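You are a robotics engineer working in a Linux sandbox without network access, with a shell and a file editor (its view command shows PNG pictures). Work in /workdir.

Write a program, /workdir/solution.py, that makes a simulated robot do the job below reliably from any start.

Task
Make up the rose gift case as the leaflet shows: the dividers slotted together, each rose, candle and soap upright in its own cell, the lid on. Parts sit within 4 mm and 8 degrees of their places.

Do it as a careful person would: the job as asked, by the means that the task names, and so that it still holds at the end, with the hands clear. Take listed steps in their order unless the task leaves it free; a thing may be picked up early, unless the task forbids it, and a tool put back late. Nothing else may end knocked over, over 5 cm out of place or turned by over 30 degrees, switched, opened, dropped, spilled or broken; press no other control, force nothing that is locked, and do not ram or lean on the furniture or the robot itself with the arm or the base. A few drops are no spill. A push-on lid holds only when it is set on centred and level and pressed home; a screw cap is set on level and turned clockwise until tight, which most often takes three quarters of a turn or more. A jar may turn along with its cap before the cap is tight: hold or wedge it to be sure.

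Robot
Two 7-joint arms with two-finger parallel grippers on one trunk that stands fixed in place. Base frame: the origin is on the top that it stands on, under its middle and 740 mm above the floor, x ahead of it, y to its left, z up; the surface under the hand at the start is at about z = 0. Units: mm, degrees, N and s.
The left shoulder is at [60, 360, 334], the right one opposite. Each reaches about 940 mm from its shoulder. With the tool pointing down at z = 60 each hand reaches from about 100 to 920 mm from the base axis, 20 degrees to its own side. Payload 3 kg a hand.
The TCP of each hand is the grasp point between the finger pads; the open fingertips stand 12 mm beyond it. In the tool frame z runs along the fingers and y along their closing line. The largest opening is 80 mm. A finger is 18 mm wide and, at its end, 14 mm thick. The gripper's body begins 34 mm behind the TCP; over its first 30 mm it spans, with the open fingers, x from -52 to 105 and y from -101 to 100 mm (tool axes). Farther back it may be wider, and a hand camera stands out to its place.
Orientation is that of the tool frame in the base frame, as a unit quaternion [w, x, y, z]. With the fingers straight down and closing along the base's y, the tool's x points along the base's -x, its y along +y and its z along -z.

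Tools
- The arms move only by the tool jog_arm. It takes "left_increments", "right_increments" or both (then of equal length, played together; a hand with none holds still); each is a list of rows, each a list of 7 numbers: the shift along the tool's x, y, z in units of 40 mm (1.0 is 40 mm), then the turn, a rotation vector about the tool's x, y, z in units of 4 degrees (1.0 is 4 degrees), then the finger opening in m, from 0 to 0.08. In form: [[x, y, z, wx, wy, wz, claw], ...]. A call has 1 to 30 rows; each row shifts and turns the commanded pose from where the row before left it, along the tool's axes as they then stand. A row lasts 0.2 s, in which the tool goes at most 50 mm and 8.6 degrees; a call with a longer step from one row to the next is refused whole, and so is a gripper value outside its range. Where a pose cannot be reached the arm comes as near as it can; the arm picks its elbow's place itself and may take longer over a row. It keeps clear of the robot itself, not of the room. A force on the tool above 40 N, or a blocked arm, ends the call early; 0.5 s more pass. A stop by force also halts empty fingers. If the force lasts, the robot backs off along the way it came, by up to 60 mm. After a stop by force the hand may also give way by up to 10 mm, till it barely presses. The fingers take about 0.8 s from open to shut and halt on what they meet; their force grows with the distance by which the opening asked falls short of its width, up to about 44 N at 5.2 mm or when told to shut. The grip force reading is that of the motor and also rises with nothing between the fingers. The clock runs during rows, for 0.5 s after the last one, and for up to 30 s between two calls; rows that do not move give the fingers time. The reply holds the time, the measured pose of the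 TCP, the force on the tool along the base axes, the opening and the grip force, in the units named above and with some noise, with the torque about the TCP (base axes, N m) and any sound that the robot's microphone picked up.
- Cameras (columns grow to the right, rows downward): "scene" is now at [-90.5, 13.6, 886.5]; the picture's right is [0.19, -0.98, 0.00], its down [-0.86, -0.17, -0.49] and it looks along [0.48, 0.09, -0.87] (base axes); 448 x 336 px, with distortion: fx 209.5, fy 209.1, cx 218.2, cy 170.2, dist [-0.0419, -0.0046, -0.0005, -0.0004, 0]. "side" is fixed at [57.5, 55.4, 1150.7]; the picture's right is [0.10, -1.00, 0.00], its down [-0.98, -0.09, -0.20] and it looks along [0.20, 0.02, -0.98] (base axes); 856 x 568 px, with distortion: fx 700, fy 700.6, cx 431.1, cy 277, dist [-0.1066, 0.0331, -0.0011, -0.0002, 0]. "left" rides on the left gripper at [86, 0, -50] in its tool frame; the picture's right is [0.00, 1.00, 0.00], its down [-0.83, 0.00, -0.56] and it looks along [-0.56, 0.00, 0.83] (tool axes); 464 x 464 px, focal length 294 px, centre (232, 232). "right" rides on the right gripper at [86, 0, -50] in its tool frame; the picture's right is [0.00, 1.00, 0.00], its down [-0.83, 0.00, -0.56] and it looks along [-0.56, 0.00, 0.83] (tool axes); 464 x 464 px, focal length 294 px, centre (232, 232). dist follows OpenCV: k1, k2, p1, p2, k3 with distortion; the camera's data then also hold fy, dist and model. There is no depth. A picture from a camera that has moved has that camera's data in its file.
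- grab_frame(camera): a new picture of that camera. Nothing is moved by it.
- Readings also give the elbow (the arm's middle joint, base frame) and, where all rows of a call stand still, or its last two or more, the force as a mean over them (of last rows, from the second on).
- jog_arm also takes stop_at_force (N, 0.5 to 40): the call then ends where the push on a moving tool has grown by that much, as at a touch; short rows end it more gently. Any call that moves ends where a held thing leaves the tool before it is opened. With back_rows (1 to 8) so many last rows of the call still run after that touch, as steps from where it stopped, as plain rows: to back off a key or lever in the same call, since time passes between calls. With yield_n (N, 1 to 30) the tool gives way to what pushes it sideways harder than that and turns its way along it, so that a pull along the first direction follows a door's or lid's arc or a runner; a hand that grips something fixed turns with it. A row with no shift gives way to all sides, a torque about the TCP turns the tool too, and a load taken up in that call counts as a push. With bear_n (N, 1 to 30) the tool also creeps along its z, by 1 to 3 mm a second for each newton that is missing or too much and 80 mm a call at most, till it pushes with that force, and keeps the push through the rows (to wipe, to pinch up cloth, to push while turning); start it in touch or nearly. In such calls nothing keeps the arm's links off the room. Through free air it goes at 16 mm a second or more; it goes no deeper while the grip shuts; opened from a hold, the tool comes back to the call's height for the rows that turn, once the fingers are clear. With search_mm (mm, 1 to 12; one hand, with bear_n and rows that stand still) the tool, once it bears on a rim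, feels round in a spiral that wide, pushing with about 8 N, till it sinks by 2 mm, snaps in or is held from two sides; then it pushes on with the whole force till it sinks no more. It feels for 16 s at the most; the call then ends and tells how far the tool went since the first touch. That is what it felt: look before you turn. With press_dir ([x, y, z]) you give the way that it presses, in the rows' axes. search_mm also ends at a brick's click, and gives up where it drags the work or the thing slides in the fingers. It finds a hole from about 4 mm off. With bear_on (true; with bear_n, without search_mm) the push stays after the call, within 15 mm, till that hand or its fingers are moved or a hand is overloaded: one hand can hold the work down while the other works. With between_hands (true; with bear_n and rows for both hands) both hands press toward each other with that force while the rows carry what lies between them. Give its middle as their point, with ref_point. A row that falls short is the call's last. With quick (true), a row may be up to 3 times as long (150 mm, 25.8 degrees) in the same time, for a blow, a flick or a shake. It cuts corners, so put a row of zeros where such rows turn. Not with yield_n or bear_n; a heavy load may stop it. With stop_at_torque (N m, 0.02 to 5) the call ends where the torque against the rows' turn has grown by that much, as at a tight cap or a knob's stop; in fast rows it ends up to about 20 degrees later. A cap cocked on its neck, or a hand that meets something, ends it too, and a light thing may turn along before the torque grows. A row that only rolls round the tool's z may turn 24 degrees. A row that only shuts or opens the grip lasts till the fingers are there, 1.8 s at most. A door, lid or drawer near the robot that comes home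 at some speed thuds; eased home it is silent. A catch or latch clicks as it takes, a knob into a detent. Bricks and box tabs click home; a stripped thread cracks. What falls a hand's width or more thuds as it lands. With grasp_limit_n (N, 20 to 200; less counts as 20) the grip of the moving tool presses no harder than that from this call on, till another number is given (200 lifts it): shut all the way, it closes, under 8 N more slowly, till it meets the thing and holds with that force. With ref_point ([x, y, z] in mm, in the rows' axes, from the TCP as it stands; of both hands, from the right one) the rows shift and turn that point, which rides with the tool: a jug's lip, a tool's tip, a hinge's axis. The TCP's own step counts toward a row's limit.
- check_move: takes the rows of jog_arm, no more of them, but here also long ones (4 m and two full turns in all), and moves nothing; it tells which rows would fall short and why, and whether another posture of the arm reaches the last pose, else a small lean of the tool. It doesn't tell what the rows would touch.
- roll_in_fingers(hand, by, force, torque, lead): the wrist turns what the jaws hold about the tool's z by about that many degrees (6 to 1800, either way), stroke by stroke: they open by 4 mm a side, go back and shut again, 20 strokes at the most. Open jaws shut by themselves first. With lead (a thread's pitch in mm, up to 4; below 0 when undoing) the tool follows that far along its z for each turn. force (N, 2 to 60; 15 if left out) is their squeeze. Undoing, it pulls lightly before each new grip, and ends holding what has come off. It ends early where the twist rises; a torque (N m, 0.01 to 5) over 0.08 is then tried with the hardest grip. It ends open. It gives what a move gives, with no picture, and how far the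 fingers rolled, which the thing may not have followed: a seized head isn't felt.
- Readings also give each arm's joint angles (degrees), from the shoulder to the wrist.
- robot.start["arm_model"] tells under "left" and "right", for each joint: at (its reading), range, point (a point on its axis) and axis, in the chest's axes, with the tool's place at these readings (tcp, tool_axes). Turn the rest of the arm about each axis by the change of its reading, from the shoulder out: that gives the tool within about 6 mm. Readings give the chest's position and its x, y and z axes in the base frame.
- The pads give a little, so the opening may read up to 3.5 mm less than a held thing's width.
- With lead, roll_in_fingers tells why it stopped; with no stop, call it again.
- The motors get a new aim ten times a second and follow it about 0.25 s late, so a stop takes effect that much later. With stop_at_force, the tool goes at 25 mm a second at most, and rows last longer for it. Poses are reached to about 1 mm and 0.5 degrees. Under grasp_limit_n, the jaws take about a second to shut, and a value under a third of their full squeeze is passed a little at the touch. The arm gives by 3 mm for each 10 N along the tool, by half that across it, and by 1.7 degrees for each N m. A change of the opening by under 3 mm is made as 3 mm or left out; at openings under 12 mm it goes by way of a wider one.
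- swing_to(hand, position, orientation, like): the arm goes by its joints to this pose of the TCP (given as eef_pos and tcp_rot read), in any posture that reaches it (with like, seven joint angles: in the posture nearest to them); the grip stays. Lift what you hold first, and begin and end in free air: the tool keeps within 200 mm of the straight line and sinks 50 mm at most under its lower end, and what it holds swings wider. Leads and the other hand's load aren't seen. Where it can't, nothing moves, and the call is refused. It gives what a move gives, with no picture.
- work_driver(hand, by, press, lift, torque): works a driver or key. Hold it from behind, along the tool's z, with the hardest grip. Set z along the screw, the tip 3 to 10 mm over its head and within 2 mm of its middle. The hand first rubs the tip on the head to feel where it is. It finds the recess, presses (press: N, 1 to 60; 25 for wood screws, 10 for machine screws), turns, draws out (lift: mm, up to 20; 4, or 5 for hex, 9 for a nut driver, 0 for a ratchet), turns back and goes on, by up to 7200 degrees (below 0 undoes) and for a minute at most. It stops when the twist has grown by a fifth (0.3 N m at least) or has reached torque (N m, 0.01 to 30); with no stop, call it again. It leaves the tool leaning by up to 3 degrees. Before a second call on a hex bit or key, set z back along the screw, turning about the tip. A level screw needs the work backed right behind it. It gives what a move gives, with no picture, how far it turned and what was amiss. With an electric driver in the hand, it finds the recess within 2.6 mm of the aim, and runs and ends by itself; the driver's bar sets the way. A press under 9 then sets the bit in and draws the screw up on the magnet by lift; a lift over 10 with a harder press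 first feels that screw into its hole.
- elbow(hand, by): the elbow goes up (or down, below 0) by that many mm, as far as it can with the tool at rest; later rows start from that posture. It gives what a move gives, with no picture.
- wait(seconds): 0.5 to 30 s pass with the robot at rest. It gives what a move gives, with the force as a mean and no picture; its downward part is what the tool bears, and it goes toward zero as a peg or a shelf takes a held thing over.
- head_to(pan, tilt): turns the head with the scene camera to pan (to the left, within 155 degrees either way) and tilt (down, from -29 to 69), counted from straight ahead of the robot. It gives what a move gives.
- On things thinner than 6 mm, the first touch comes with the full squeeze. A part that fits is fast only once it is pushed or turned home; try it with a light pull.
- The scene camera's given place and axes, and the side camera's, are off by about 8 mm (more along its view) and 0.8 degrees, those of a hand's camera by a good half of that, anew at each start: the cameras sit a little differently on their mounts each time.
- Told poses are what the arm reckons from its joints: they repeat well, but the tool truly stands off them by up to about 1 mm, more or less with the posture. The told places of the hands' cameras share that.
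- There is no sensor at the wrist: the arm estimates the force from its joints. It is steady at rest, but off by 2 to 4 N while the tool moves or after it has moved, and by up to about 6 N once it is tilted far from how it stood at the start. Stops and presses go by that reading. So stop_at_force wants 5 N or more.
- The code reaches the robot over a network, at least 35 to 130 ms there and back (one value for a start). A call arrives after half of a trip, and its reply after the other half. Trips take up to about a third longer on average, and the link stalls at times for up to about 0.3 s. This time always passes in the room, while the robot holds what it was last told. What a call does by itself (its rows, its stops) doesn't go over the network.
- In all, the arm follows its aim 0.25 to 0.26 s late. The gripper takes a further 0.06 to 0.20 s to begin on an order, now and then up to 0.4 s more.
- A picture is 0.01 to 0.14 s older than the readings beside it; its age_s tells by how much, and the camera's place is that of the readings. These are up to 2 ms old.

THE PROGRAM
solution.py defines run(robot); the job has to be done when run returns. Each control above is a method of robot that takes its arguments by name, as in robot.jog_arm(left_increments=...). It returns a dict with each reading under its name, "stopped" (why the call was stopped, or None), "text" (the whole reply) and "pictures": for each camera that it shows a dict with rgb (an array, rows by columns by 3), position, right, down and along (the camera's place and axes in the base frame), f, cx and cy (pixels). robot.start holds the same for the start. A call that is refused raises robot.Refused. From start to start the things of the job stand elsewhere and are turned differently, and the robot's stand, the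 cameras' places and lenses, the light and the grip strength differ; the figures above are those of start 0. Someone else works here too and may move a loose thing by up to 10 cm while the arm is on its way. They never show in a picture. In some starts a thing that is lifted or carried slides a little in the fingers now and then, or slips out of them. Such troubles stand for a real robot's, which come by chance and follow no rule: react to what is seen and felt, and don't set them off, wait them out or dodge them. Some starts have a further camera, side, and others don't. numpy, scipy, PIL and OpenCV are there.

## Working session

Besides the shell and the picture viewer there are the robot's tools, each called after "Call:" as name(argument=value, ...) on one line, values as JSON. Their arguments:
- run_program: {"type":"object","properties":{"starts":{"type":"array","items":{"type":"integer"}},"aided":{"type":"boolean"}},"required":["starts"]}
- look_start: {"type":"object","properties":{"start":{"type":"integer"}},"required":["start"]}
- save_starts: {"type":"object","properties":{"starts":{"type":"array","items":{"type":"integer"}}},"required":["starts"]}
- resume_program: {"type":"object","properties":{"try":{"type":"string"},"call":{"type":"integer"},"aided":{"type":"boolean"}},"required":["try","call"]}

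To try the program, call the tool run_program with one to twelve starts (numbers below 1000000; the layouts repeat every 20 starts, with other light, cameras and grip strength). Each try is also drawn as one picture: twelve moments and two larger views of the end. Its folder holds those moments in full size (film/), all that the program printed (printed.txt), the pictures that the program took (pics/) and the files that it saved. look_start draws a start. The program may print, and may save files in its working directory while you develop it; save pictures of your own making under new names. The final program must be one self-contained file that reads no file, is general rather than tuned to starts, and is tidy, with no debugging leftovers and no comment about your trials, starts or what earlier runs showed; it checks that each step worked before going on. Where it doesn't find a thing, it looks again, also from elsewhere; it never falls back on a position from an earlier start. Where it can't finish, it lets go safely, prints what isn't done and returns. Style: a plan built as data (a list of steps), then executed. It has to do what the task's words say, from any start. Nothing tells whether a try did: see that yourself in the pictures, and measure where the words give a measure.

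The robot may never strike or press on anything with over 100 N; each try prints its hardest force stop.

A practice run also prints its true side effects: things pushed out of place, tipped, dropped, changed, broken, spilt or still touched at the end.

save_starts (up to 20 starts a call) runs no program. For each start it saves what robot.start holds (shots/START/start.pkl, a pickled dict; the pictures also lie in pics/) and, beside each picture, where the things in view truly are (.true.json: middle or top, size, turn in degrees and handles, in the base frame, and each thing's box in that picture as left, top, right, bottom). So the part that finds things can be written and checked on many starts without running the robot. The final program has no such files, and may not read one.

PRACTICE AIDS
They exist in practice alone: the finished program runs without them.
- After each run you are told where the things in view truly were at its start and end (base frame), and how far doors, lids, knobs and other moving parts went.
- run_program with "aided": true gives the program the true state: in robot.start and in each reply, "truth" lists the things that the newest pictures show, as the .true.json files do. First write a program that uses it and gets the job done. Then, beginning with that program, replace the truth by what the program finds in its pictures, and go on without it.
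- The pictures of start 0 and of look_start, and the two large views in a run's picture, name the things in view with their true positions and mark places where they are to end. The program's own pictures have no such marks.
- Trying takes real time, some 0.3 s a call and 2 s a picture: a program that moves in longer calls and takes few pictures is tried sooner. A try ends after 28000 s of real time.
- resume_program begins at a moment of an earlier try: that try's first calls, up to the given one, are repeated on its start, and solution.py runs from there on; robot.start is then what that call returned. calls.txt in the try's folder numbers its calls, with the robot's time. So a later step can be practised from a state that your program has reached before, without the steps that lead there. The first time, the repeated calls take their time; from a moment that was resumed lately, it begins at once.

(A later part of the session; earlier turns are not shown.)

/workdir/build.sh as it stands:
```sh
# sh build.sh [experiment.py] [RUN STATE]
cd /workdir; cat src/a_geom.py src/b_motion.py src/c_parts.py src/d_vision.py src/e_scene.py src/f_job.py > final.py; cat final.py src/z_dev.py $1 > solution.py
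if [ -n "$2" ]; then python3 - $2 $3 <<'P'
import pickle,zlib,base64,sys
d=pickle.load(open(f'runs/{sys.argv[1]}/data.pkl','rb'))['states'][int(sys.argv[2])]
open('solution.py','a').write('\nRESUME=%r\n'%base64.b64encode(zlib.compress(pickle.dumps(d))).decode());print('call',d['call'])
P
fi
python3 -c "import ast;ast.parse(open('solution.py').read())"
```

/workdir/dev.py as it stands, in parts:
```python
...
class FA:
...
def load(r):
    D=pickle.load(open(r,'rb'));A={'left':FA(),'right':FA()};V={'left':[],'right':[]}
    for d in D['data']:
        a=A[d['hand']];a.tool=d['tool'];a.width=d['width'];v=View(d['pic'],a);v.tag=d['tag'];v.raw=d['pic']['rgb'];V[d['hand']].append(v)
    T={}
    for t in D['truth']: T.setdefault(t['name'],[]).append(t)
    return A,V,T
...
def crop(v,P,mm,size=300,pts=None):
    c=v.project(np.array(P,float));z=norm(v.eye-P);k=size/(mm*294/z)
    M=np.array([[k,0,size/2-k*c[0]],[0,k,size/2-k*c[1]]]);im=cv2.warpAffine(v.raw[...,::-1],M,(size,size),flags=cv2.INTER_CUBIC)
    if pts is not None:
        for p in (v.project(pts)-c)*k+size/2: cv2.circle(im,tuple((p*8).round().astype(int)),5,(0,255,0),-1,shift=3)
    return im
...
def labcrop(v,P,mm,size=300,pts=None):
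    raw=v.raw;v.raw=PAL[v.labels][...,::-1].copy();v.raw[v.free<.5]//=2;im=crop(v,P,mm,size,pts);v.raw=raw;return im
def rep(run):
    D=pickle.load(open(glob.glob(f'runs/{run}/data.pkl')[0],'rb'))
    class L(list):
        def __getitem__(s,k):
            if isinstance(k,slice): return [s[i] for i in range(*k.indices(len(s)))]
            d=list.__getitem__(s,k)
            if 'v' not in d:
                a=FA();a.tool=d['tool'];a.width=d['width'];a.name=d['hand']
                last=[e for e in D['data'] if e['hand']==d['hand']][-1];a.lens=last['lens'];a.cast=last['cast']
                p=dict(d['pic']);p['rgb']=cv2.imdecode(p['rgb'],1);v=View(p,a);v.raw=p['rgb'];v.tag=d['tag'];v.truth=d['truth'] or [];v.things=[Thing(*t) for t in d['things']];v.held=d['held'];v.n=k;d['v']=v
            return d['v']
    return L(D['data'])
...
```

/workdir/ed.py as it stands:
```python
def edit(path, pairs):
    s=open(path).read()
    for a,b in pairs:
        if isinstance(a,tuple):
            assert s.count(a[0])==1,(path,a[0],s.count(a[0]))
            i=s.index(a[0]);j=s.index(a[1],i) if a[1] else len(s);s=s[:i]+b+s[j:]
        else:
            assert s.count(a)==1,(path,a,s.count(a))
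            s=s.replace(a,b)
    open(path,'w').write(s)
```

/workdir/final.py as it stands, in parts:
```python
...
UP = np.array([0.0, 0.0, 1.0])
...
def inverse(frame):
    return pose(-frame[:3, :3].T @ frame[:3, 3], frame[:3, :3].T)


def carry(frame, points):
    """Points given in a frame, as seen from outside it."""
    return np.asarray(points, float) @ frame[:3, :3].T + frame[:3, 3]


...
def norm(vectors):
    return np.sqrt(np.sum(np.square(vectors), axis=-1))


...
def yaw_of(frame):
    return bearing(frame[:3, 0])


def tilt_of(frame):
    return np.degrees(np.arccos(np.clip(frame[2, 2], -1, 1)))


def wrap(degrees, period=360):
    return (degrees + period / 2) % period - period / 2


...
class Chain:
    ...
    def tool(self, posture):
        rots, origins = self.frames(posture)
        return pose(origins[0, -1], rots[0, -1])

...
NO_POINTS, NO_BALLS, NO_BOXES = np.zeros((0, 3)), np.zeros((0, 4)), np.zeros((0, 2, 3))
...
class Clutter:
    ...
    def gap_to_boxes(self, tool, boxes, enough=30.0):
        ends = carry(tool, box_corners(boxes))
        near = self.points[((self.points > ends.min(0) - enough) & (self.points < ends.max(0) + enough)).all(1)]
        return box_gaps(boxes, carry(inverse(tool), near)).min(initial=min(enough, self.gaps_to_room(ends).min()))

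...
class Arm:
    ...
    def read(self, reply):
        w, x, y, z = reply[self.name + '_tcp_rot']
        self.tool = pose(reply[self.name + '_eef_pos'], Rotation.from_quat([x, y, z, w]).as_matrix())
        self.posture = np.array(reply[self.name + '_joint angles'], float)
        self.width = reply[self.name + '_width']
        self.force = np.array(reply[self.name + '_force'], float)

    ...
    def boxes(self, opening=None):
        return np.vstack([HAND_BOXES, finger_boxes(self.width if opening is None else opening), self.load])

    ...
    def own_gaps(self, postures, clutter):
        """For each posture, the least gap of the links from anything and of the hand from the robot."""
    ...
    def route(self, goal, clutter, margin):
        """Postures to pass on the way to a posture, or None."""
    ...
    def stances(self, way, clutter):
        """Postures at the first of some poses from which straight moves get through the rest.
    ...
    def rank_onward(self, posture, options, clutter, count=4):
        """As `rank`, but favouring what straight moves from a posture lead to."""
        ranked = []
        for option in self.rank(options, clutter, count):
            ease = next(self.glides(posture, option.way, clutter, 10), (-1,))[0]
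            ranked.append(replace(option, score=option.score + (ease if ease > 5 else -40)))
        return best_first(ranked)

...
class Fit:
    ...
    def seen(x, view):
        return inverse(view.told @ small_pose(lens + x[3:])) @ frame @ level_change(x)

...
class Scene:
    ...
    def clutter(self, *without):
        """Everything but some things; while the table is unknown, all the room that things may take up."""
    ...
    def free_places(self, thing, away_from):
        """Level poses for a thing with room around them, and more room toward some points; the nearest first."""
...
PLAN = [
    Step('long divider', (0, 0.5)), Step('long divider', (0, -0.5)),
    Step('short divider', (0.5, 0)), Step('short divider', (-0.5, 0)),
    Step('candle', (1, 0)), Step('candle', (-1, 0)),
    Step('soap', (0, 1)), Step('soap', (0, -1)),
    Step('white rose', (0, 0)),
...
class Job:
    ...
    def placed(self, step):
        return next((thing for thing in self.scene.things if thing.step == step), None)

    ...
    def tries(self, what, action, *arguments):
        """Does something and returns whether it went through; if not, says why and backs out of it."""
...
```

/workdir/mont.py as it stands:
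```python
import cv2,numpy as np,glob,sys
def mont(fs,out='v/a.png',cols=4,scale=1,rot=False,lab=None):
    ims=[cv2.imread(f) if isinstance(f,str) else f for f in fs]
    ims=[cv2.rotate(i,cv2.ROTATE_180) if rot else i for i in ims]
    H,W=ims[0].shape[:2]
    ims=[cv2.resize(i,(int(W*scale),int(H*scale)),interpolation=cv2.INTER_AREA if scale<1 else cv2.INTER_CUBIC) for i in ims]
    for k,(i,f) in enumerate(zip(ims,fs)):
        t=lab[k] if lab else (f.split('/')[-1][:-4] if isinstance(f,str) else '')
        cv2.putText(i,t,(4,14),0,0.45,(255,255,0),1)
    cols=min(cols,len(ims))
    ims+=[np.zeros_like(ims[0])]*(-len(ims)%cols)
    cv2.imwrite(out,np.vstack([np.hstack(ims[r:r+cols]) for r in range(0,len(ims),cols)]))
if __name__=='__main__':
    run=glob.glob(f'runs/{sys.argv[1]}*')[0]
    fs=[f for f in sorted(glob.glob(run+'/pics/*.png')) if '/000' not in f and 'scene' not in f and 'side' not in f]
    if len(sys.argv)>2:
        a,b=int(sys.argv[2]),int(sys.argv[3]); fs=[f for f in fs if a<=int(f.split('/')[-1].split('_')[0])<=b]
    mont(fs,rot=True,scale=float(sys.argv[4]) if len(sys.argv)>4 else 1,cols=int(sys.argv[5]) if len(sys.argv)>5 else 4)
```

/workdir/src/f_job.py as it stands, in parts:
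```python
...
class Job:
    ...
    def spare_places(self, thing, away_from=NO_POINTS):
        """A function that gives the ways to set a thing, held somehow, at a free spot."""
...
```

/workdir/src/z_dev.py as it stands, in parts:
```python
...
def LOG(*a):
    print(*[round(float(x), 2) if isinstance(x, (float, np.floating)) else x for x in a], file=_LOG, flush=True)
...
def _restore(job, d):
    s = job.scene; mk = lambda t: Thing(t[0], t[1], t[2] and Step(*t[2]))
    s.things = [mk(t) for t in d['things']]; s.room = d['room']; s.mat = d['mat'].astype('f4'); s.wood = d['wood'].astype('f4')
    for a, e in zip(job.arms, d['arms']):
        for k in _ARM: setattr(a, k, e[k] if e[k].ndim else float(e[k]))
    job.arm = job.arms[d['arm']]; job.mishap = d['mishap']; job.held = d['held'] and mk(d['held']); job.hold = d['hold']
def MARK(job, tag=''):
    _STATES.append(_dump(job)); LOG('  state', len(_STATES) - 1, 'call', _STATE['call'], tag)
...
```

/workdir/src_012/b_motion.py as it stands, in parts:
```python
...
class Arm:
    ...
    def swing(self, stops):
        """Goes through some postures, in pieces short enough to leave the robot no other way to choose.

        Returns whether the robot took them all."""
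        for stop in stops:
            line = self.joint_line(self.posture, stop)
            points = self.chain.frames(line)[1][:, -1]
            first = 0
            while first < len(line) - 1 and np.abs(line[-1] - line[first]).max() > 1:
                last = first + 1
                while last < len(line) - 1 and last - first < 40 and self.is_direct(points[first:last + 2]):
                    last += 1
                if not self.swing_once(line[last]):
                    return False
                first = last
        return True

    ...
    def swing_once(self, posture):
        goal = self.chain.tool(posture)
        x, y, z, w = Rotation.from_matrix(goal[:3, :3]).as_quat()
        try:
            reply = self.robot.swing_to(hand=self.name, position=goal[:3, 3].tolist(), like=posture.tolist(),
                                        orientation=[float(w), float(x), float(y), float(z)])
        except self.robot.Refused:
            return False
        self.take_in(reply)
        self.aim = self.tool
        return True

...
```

View /workdir/v/a.png

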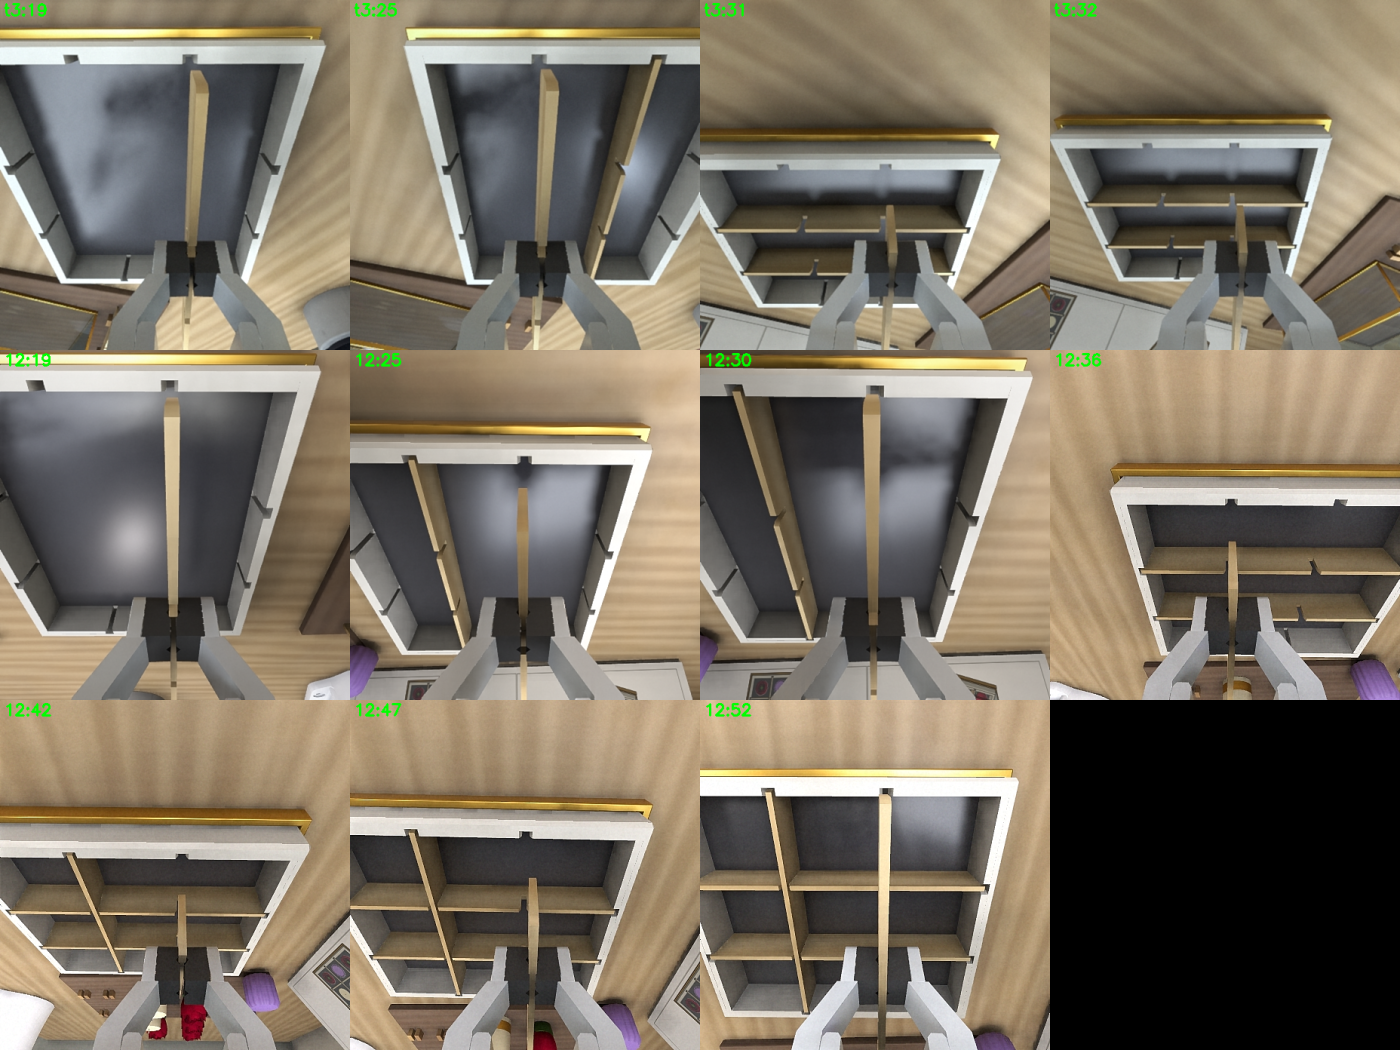

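```bash
cd /workdir && cat > off.py <<'E'
exec(open('dev.py').read());exec(open('src/f_job.py').read())
def SNAP(*a): pass
_z=open('src/z_dev.py').read();exec(_z[_z.index('_ARM ='):_z.index('def MARK')])
class FakeRobot:
    class Refused(Exception): pass
def state(run,n):
    d=pickle.load(open(f'runs/{run}/data.pkl','rb'))['states'][n];r=FakeRobot();r.start=d['start'];j=Job(r);_restore(j,d);return j
E
cat > /tmp/t.py <<'E'
exec(open('off.py').read())
j=state('014_start3',5);a=j.arm;cl=j.scene.clutter()
print(a.posture,a.tool[:3,3],tilt_of(a.tool),a.own_gaps(a.posture[None],cl),cl.gap_to_boxes(a.tool,a.boxes()))
j.held.frame=a.tool@inverse(j.hold)
o=j.spare_places(j.held)(j.hold);print(len(o),len(j.scene.free_places(j.held,NO_POINTS)));R=a.rank_onward(a.posture,o,cl,6)
for x in R:
    print(x.score,x.way[1][:3,3],x.posture,[a.route(p,cl,15) is not None for _,p in a.stances(x.way,cl)])
print(a.chain.low,a.chain.high)
j=state('014_start3',4);a=j.arm;cl=j.scene.clutter()
E
python3 /tmp/t.py; grep -c REFUSED runs/01[234]*/log.txt
```

```text
[ -36.6  -13.1   70.5  146.3 -110.4  -23.5  107.1] [330.8 -24.5 216.7] 150.1948796284494 [39.] 30.0
15 145
[-164.  -99. -164.    6. -164.  -33. -209.] [164.  99. 164. 174. 164. 179. 119.]
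runs/012_start11/log.txt:1
runs/012_start13/log.txt:3
runs/012_start15/log.txt:6
runs/012_start4/log.txt:6
runs/013_start0/log.txt:0
runs/013_start3/log.txt:8
runs/013_start6/log.txt:0
runs/013_start7/log.txt:0
runs/014_start12/log.txt:1
runs/014_start3/log.txt:72
runs/014_start6/log.txt:0
```

```bash
cd /workdir && cat > /tmp/e.py <<'E'
exec(open('ed.py').read())
edit('src/b_motion.py',[
("""                if not self.swing_once(line[last]):
                    return False
                first = last
""","""                while not self.swing_once(line[last]):
                    last = (first + last) // 2
                    if last == first:
                        return False
                first = last
"""),
("""        except self.robot.Refused:
            return False
""","""        except self.robot.Refused:
            LOG('  ## from', self.posture.round(), self.tool[:3, 3].round(), 'to', posture.round(), goal[:3, 3].round())
            return False
""")])
E
python3 /tmp/e.py; cat > x/c.py <<'E'

def MAIN(robot):
    job = Job(robot); step = PLAN[2]
    for _ in range(3):
        if not job.placed(step): LOG('=====', step); job.tries(step, job.attempt, step)
E
sh build.sh x/c.py 014_start3 4
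```

```text
call 169
```

Call:
resume_program(try="014_start3", call=169, aided=true)

```text
start 3: the program ran to its end; ended at 284 s after 58 calls; force stops 0; side effects: none; picture: runs/015_start3/film.png
truly, at the start (base frame, mm): gift case middle [309.0, -58.0, 16.0], turned -61.0 degrees; long divider middle [205.0, 216.0, 21.0], turned -79.0 degrees; short divider middle [220.0, -395.0, 21.0], turned -89.0 degrees; long divider middle [244.0, 223.0, 21.0], turned -79.0 degrees; short divider middle [260.0, -394.0, 21.0], turned -89.0 degrees; votive candle middle [296.0, -312.0, 28.0], turned -75.0 degrees; votive candle middle [320.0, -393.0, 28.0], turned -89.0 degrees; rose bloom middle [306.0, -500.0, 29.0], turned 78.0 degrees; rose bloom middle [392.0, -314.0, 29.0], turned -89.0 degrees; rose bloom middle [393.0, -392.0, 29.0], turned -89.0 degrees; rose bloom middle [394.0, -470.0, 29.0], turned -89.0 degrees; round soap middle [458.0, -333.0, 27.0], turned -11.0 degrees; round soap middle [466.0, -391.0, 27.0], turned -89.0 degrees; rose bloom middle [467.0, -469.0, 29.0], turned -89.0 degrees; clear case lid middle [372.0, 263.0, 48.0], turned -89.0 degrees; gift case leaflet middle [620.0, -75.0, 133.0], turned -90.0 degrees
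truly, at the end (base frame, mm): gift case middle [309.0, -58.0, 16.0], turned -61.0 degrees; long divider middle [285.0, -71.0, 18.0], turned -61.0 degrees; short divider middle [293.0, -31.0, 18.0], turned 29.0 degrees; long divider middle [333.0, -44.0, 18.0], turned 120.0 degrees; short divider middle [466.0, -550.0, 13.0], turned 2.0 degrees; votive candle middle [296.0, -312.0, 28.0], turned -75.0 degrees; votive candle middle [320.0, -393.0, 28.0], turned -89.0 degrees; rose bloom middle [306.0, -500.0, 29.0], turned 78.0 degrees; rose bloom middle [392.0, -314.0, 29.0], turned -89.0 degrees; rose bloom middle [393.0, -392.0, 29.0], turned -89.0 degrees; rose bloom middle [394.0, -470.0, 29.0], turned -89.0 degrees; round soap middle [458.0, -333.0, 27.0], turned -11.0 degrees; round soap middle [466.0, -391.0, 27.0], turned -89.0 degrees; rose bloom middle [467.0, -469.0, 29.0], turned -89.0 degrees; clear case lid middle [372.0, 263.0, 48.0], turned -89.0 degrees; gift case leaflet middle [620.0, -75.0, 133.0], turned -90.0 degrees
```

```bash
cd /workdir; grep -v REFUSED runs/015_start3/log.txt | cut -c1-150 | sed 's/  */ /g' | head -70
```

```text
===== short divider at (0.5, 0)
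 state 0 call 169 
 ## from [ 3. -34. 18. 138. -124. -31. -155.] [377. -70. 464.] to [ -43. -7. 35. 152. -58. 10. -195.] [ 533. -395. 210.]
 ## 170 swing r 212.9 [ 524.9 -176. 371.6] [ -20 -21 27 144 -97 -12 -170] 0 F [-0.1 -0.2 0. ] w 2.5 
 ## from [ -20. -21. 27. 144. -97. -12. -170.] [ 525. -176. 372.] to [ -43. -7. 35. 152. -58. 10. -195.] [ 533. -395. 210.]
 ## 171 swing r 214.1 [ 557.3 -273.1 304.7] [ -25 -14 26 148 -80 0 -181] 0 F [-1.1 -1.2 -0.3] w 2.5 
 ## 172 swing r 215.5 [ 532.8 -395.1 210. ] [ -41 -7 33 152 -59 10 -194] 0 F [1.4 2.5 0.4] w 2.5 
 ## 173 swing r 217.2 [ 530.7 -548.3 82.9] [ -67 27 41 134 -36 30 -178] 0 F [1.8 1.2 0.6] w 2.5 
put down at [ 530.7 -548.3 23.5] 179.84
 pic 0 put down
 ## 177 jog_a r 220.0 [ 531.3 -548.6 40.2] [ -62 33 34 132 -43 26 -173] 5 F [ 1.6 1. -1. ] w 2.5 
 ## 178 jog_a r 222.1 [ 531.3 -548. 23.7] [ -60 35 32 131 -46 25 -171] 8 F [ 0.2 1.1 -0.3] w 2.5 
left 0.0
 ## 179 jog_a r 223.3 [ 531.4 -547.9 22.6] [ -59 35 32 131 -46 25 -171] 2 F [ 1.5 0.5 -1.3] w 20.5 
 ## 180 jog_a r 224.8 [ 530.5 -548.2 82.4] [ -67 27 41 134 -36 30 -178] 5 F [ 1.3 1.5 -1.4] w 20.5 
 ## 181 swing r 229.3 [ 388.5 -427.1 194.2] [-50 -3 40 142 -2 75 -21] 0 F [ 1.5 1.8 -1.9] w 20.5 
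 ## 182 swing r 230.5 [ 368.7 -404.4 208.3] [-56 -7 48 143 3 81 -1] 0 F [ 2.3 1.9 -1.1] w 20.5 
 pic 1 attempt/find/look_around/pair_over
 ## 186 jog_a r 233.4 [ 314.4 -329.6 229.5] [-37 -42 52 159 18 76 6] 5 F [ 1.8 1.5 -0.6] w 20.5 
 pic 2 attempt/find/look_around/pair_over
found [('short divider', 220.0, -395.0, 21.0, 0), ('red rose', 305.0, -501.0, 28.0, 0), ('red rose', 394.0, -394.0, 27.0, 12), ('red rose', 391.0, -31
choose 85 [('r', -4), ('r', -5)]
hold right short divider [ 219.7 -395.5 21. ] [-66. 0. 23.7] 168.0 180.0 [ -13.7 11.7 -40.6 159.2 -145.6 -26.1 1.9]
 ## 189 jog_a r 240.5 [ 314.7 -329.7 229.4] [-37 -42 52 159 18 76 6] 2 F [ 1.9 1.5 -0.4] w 12.5 
 ## 190 swing r 244.1 [ 392.3 -501.2 127.8] [ -25 -1 -13 159 -107 -2 5] 0 F [0.8 0.4 0.6] w 12.5 
 ## 191 swing r 245.8 [ 220.6 -470.2 91.4] [ -14 12 -41 159 -146 -26 2] 0 F [ 1.9 2. -0.9] w 12.5 
 pic 3 MAIN/attempt/take
divider [-0. -0.2 -0. ] 36 36 0.5
 ## 195 jog_a r 248.1 [ 221.1 -465.9 70.3] [ -20 15 -36 160 -137 -23 -8] 2 F [-0.1 1.8 -0.3] w 12.5 
 ## 196 jog_a r 250.2 [ 221.2 -460.1 31. ] [ -38 21 -21 163 -120 -16 -30] 8 F [1. 2. 0.1] w 12.5 
 ## 197 jog_a r 251.0 [ 220.6 -461.1 32.3] [ -38 21 -22 163 -121 -16 -29] 1 F [-0.2 1.4 -0.2] w 12.5 
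 ## 198 jog_a r 252.1 [ 220.7 -461.1 32.3] [ -38 21 -22 163 -121 -16 -29] 2 F [ 0.5 1.6 -0.2] w 2.4 
gripped 2.4
 ## 199 jog_a r 253.1 [ 220.7 -461.3 44.4] [ -31 19 -27 162 -126 -18 -23] 2 F [ 1.2 2. -0.7] w 2.4 
 ## 200 jog_a r 254.4 [ 220.6 -461.8 93.7] [ -11 10 -42 160 -146 -26 4] 4 F [ 0.3 1.6 -1. ] w 2.4 
 ## from [ -11. 10. -42. 160. -146. -26. 4.] [ 221. -462. 94.] to [ 14. -7. -13. 147. -83. -11. -74.] [ 543. -221. 290.]
 ## 201 swing r 257.6 [ 427.4 -389.1 155.1] [ -4 1 -22 153 -115 -18 -35] 0 F [ 0.2 1.7 -1.9] w 2.4 
 ## 202 swing r 259.3 [ 543.1 -220.7 290.9] [ 15 -7 -14 145 -88 -11 -69] 0 F [ 1.8 0.6 -1.5] w 2.4 
 ## from [ 15. -7. -14. 145. -88. -11. -69.] [ 543. -221. 291.] to [ 40. 17. 9. 136. 2. 38. -162.] [351. 0. 90.]
 ## from [ 15. -7. -14. 145. -88. -11. -69.] [ 543. -221. 291.] to [ 28. 5. -2. 141. -43. 14. -115.] [ 537. -105. 203.]
 ## 203 swing r 260.5 [ 560.9 -161.9 256.7] [ 23 -1 -10 143 -64 1 -93] 0 F [ 0.4 -0.3 -0.6] w 2.4 
 ## 204 swing r 263.4 [350.7 0.6 89.1] [ 38 17 12 136 1 38 -160] 0 F [ 1.1 1.6 -0.3] w 2.4 
 pic 4 attempt/set_in/hover_over/measure_hold
divider [0. 0. 0.] 0 0 0.5
case [ 0.6 0.5 -0.2 0.1 0. 0. ] 0.84
 ## 208 jog_a r 265.6 [350.4 1.4 72.5] [ 38 19 12 136 1 36 -161] 2 F [ 0.8 0.8 -1.1] w 2.4 
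 ## 209 jog_a r 266.3 [351.7 1.4 71.5] [ 38 20 12 136 0 36 -160] 1 F [ 0.5 1.6 -0.2] w 2.4 
 ## 210 jog_a r 267.1 [351.7 1.5 71.6] [ 38 20 12 136 0 36 -160] 1 F [ 0.5 1.6 -0.2] w 2.4 
 ## 211 jog_a r 267.8 [350.7 0.2 72.7] [ 38 19 12 136 1 36 -161] 1 F [-0.2 1.9 -0.8] w 2.4 
 ## 212 jog_a r 271.4 [350.8 0.7 30.8] [ 38 26 11 135 -1 31 -160] 15 F [ 1.3 1.2 -0.3] w 2.4 
lowered [ 1.3 1.2 -0.3] [-0.2 -0.6 1. ]
 ## 213 jog_a r 272.5 [350.7 0.7 30.8] [ 38 26 11 135 -1 31 -160] 2 F [ 1.3 1.3 -0.2] w 12.4 
 ## 214 jog_a r 274.0 [357.8 4.5 90.4] [ 36 18 13 135 0 40 -161] 5 F [ 1.7 0.6 -2.2] w 12.4 
 ## 215 swing r 278.6 [339.6 55.9 152.3] [ 59 30 -2 103 -2 87 -4] 0 F [ 2.2 1.7 -1.3] w 12.4 
 ## 216 swing r 279.5 [337.4 58.3 157.1] [ 60 30 -2 102 -2 89 4] 0 F [ 0.5 1.1 -1.4] w 12.4 
 pic 5 attempt/check/inspect/pair_over
 ## 220 jog_a r 282.5 [312.6 -29.9 190.9] [ 55 -5 -4 147 6 46 -10] 6 F [ 2.5 1.4 -0.9] w 12.4 
 pic 6 attempt/check/inspect/pair_over
case [-0.7 -0.6 -0.2 -0. -0. 0. ] 0.9
case [-0.5 -0.5 0.1 -0. -0. -0. ] 0.92
sunk [-0. -0.2 -0.6] [ 0. -0.4 -0.1] [1. 1.] [77 77]
offset 1.18
cpu 8.88
```

```bash
cd /workdir && python3 - <<'E'
exec(open('dev.py').read())
ims=[];NM=('votive candle','round soap','rose bloom')
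for s in (6,12):
    A=rep(f'014_start{s}');ks=[k for k in range(len(A)) if 'looks' in list.__getitem__(A,k)['tag']]
    print(s,ks);seen=[]
    st=[k for k in ks if k-1 not in ks]
    for k in st:
        v=A[k];case=[t for t in v.things if t.kind=='case'][0].frame
        for t in v.truth:
            p=carry(inverse(case),t['centre'])
            if t['name'] in NM and abs(p[:2]).max()<150 and not any(norm(p-q)<4 for q in seen): seen.append(p);print('  ',k,t['name'],p.round(),t['tilt'],round(wrap(t['yaw']-yaw_of(case))))
    for k in st[1::2]+[st[-1]+1,st[-1]+2][:5-len(st[1::2])]:
        im=crop(A[k],carry(case,30*UP),300,380);cv2.putText(im,f'{s}:{k}',(5,20),0,.7,(0,255,0),2);ims.append(im)
mont(ims,cols=5)
E
grep INJ runs/014_start{6,12}/log.txt | cut -d: -f2
```

```text
6 [43, 44, 45, 46, 50, 51, 52, 53, 62, 63, 64, 65, 71, 72, 73, 74, 78, 79, 80, 81, 85, 86, 87, 88, 92, 93, 94, 95]
   43 votive candle [64. 59. 24.] 90 -90
   50 votive candle [-58.  -6.  24.] 90 -179
   62 round soap [-0. 55. 24.] 0 163
   62 round soap [ -3. -53.  24.] 0 -163
   71 rose bloom [-71. 128.  21.] 0 -73
   78 rose bloom [ 22. 117.  23.] 98 -75
   85 rose bloom [55. -3. 23.] 80 77
   92 rose bloom [ 18. 117.  23.] 99 -31
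   92 rose bloom [-58.  57.  26.] 0 163
12 [58, 59, 60, 61, 65, 66, 67, 68, 72, 73, 74, 75, 84, 85, 86, 87, 91, 92, 93, 94, 98, 99, 100, 101, 105, 106, 107, 108, 112, 113, 114, 115]
   58 votive candle [61.  2. 25.] 0 67
   65 votive candle [-40.  81.  51.] 0 114
   72 votive candle [ 4. 48. 24.] 90 90
   72 round soap [-24. 131.  19.] 180 -28
   84 round soap [  0. -55.  24.] 0 -168
   84 rose bloom [-3.  4. 30.] 27 -27
   91 rose bloom [62. 52. 26.] 0 16
   98 rose bloom [ 55. -55.  23.] 78 144
   112 rose bloom [-58.   2.  23.] 78 -176
INJECTED at [253.2  50.5 104.3] 0.71
INJECTED at [373.4  45.2 104.6] 0.81
INJECTED at [318.8 104.9 104.6] 0.98
INJECTED at [351.2 -41.  106.7] 0.57
INJECTED at [251.2  -2.4 105.4] 0.63
INJECTED at [267.5  88.6 102.2] 0.73
INJECTED at [367.8  -8.6 104.2] 0.97
INJECTED at [294.8 -46.7 104. ] 0.91
INJECTED at [409.5 -73.2 105.6] 0.63
INJECTED at [ 353.1 -103.1  105.1] 0.77
INJECTED at [353.1 -48.2 103.7] 0.89
INJECTED at hover [-0.7  3.5 -0. ]
INJECTED at [295.8   8.6 102.7] 0.91
INJECTED at [ 395.9 -178.1  107. ] 0.5
INJECTED at [415.9 -18.1 103.4] 0.77
```

View /workdir/v/a.png

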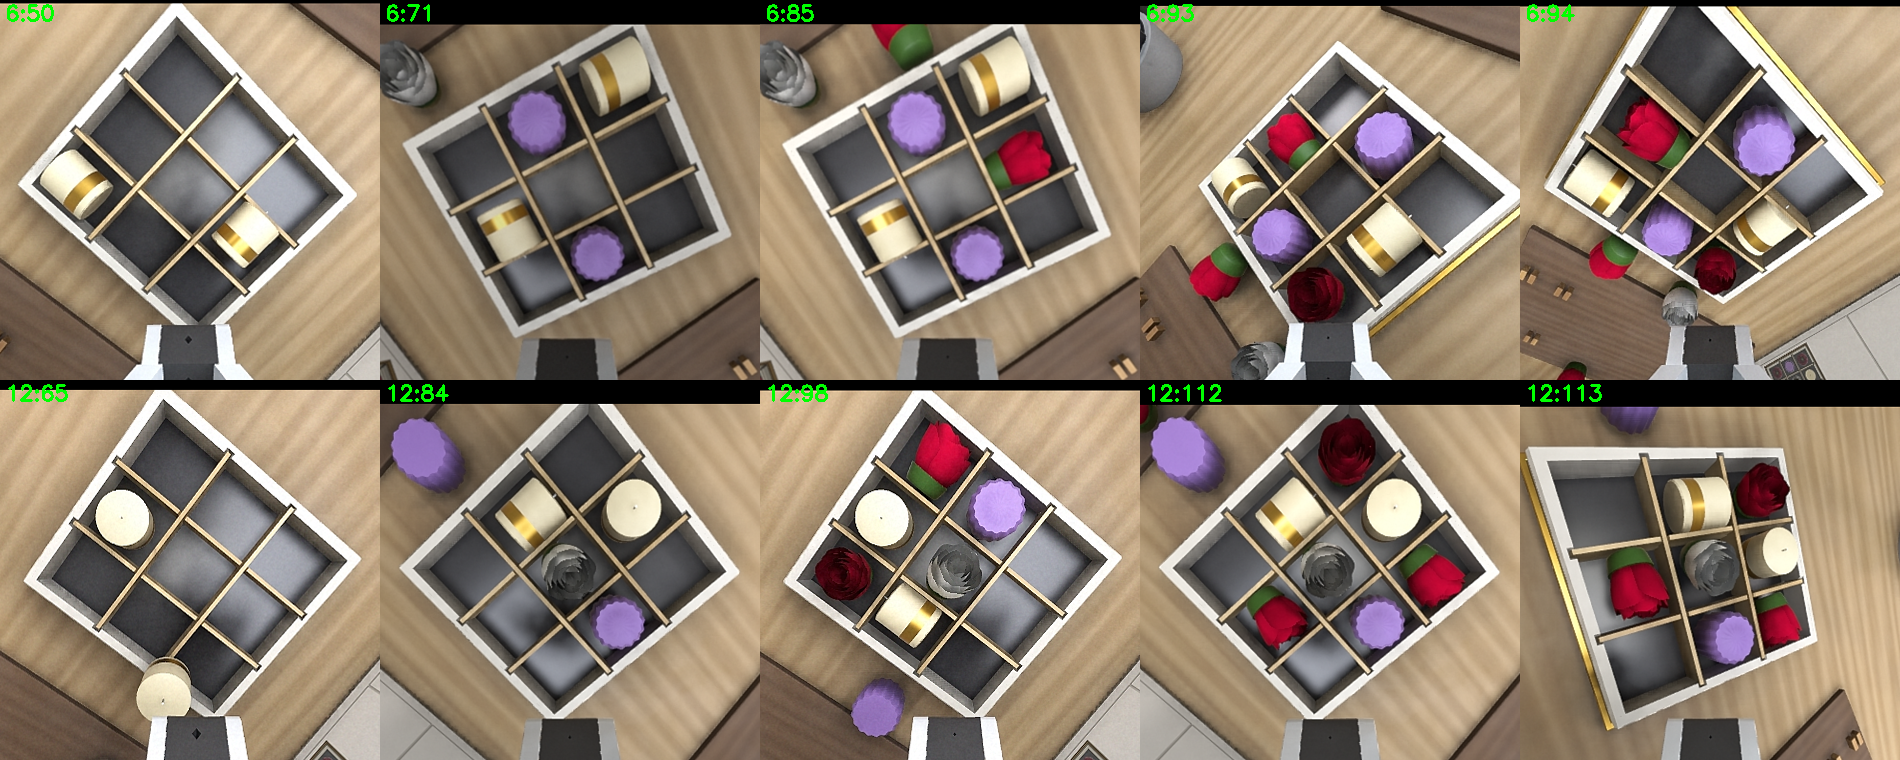

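```bash
cd /workdir && python3 - <<'E'
exec(open('dev.py').read())
ims=[];lab=[]
for s,k in ((6,50),(6,51),(12,84),(12,98),(12,113),(3,None)):
    A=rep(f'014_start{s}')
    if k is None: k=[k for k in range(len(A)) if 'looks' in list.__getitem__(A,k)['tag']][-4]
    v=A[k];case=[t for t in v.things if t.kind=='case'][0].frame
    ims.append(crop(v,carry(case,30*UP),240,320));lab.append(labcrop(v,carry(case,30*UP),240,320))
mont(ims+lab,cols=6)
E
```

```text
(no output)
```

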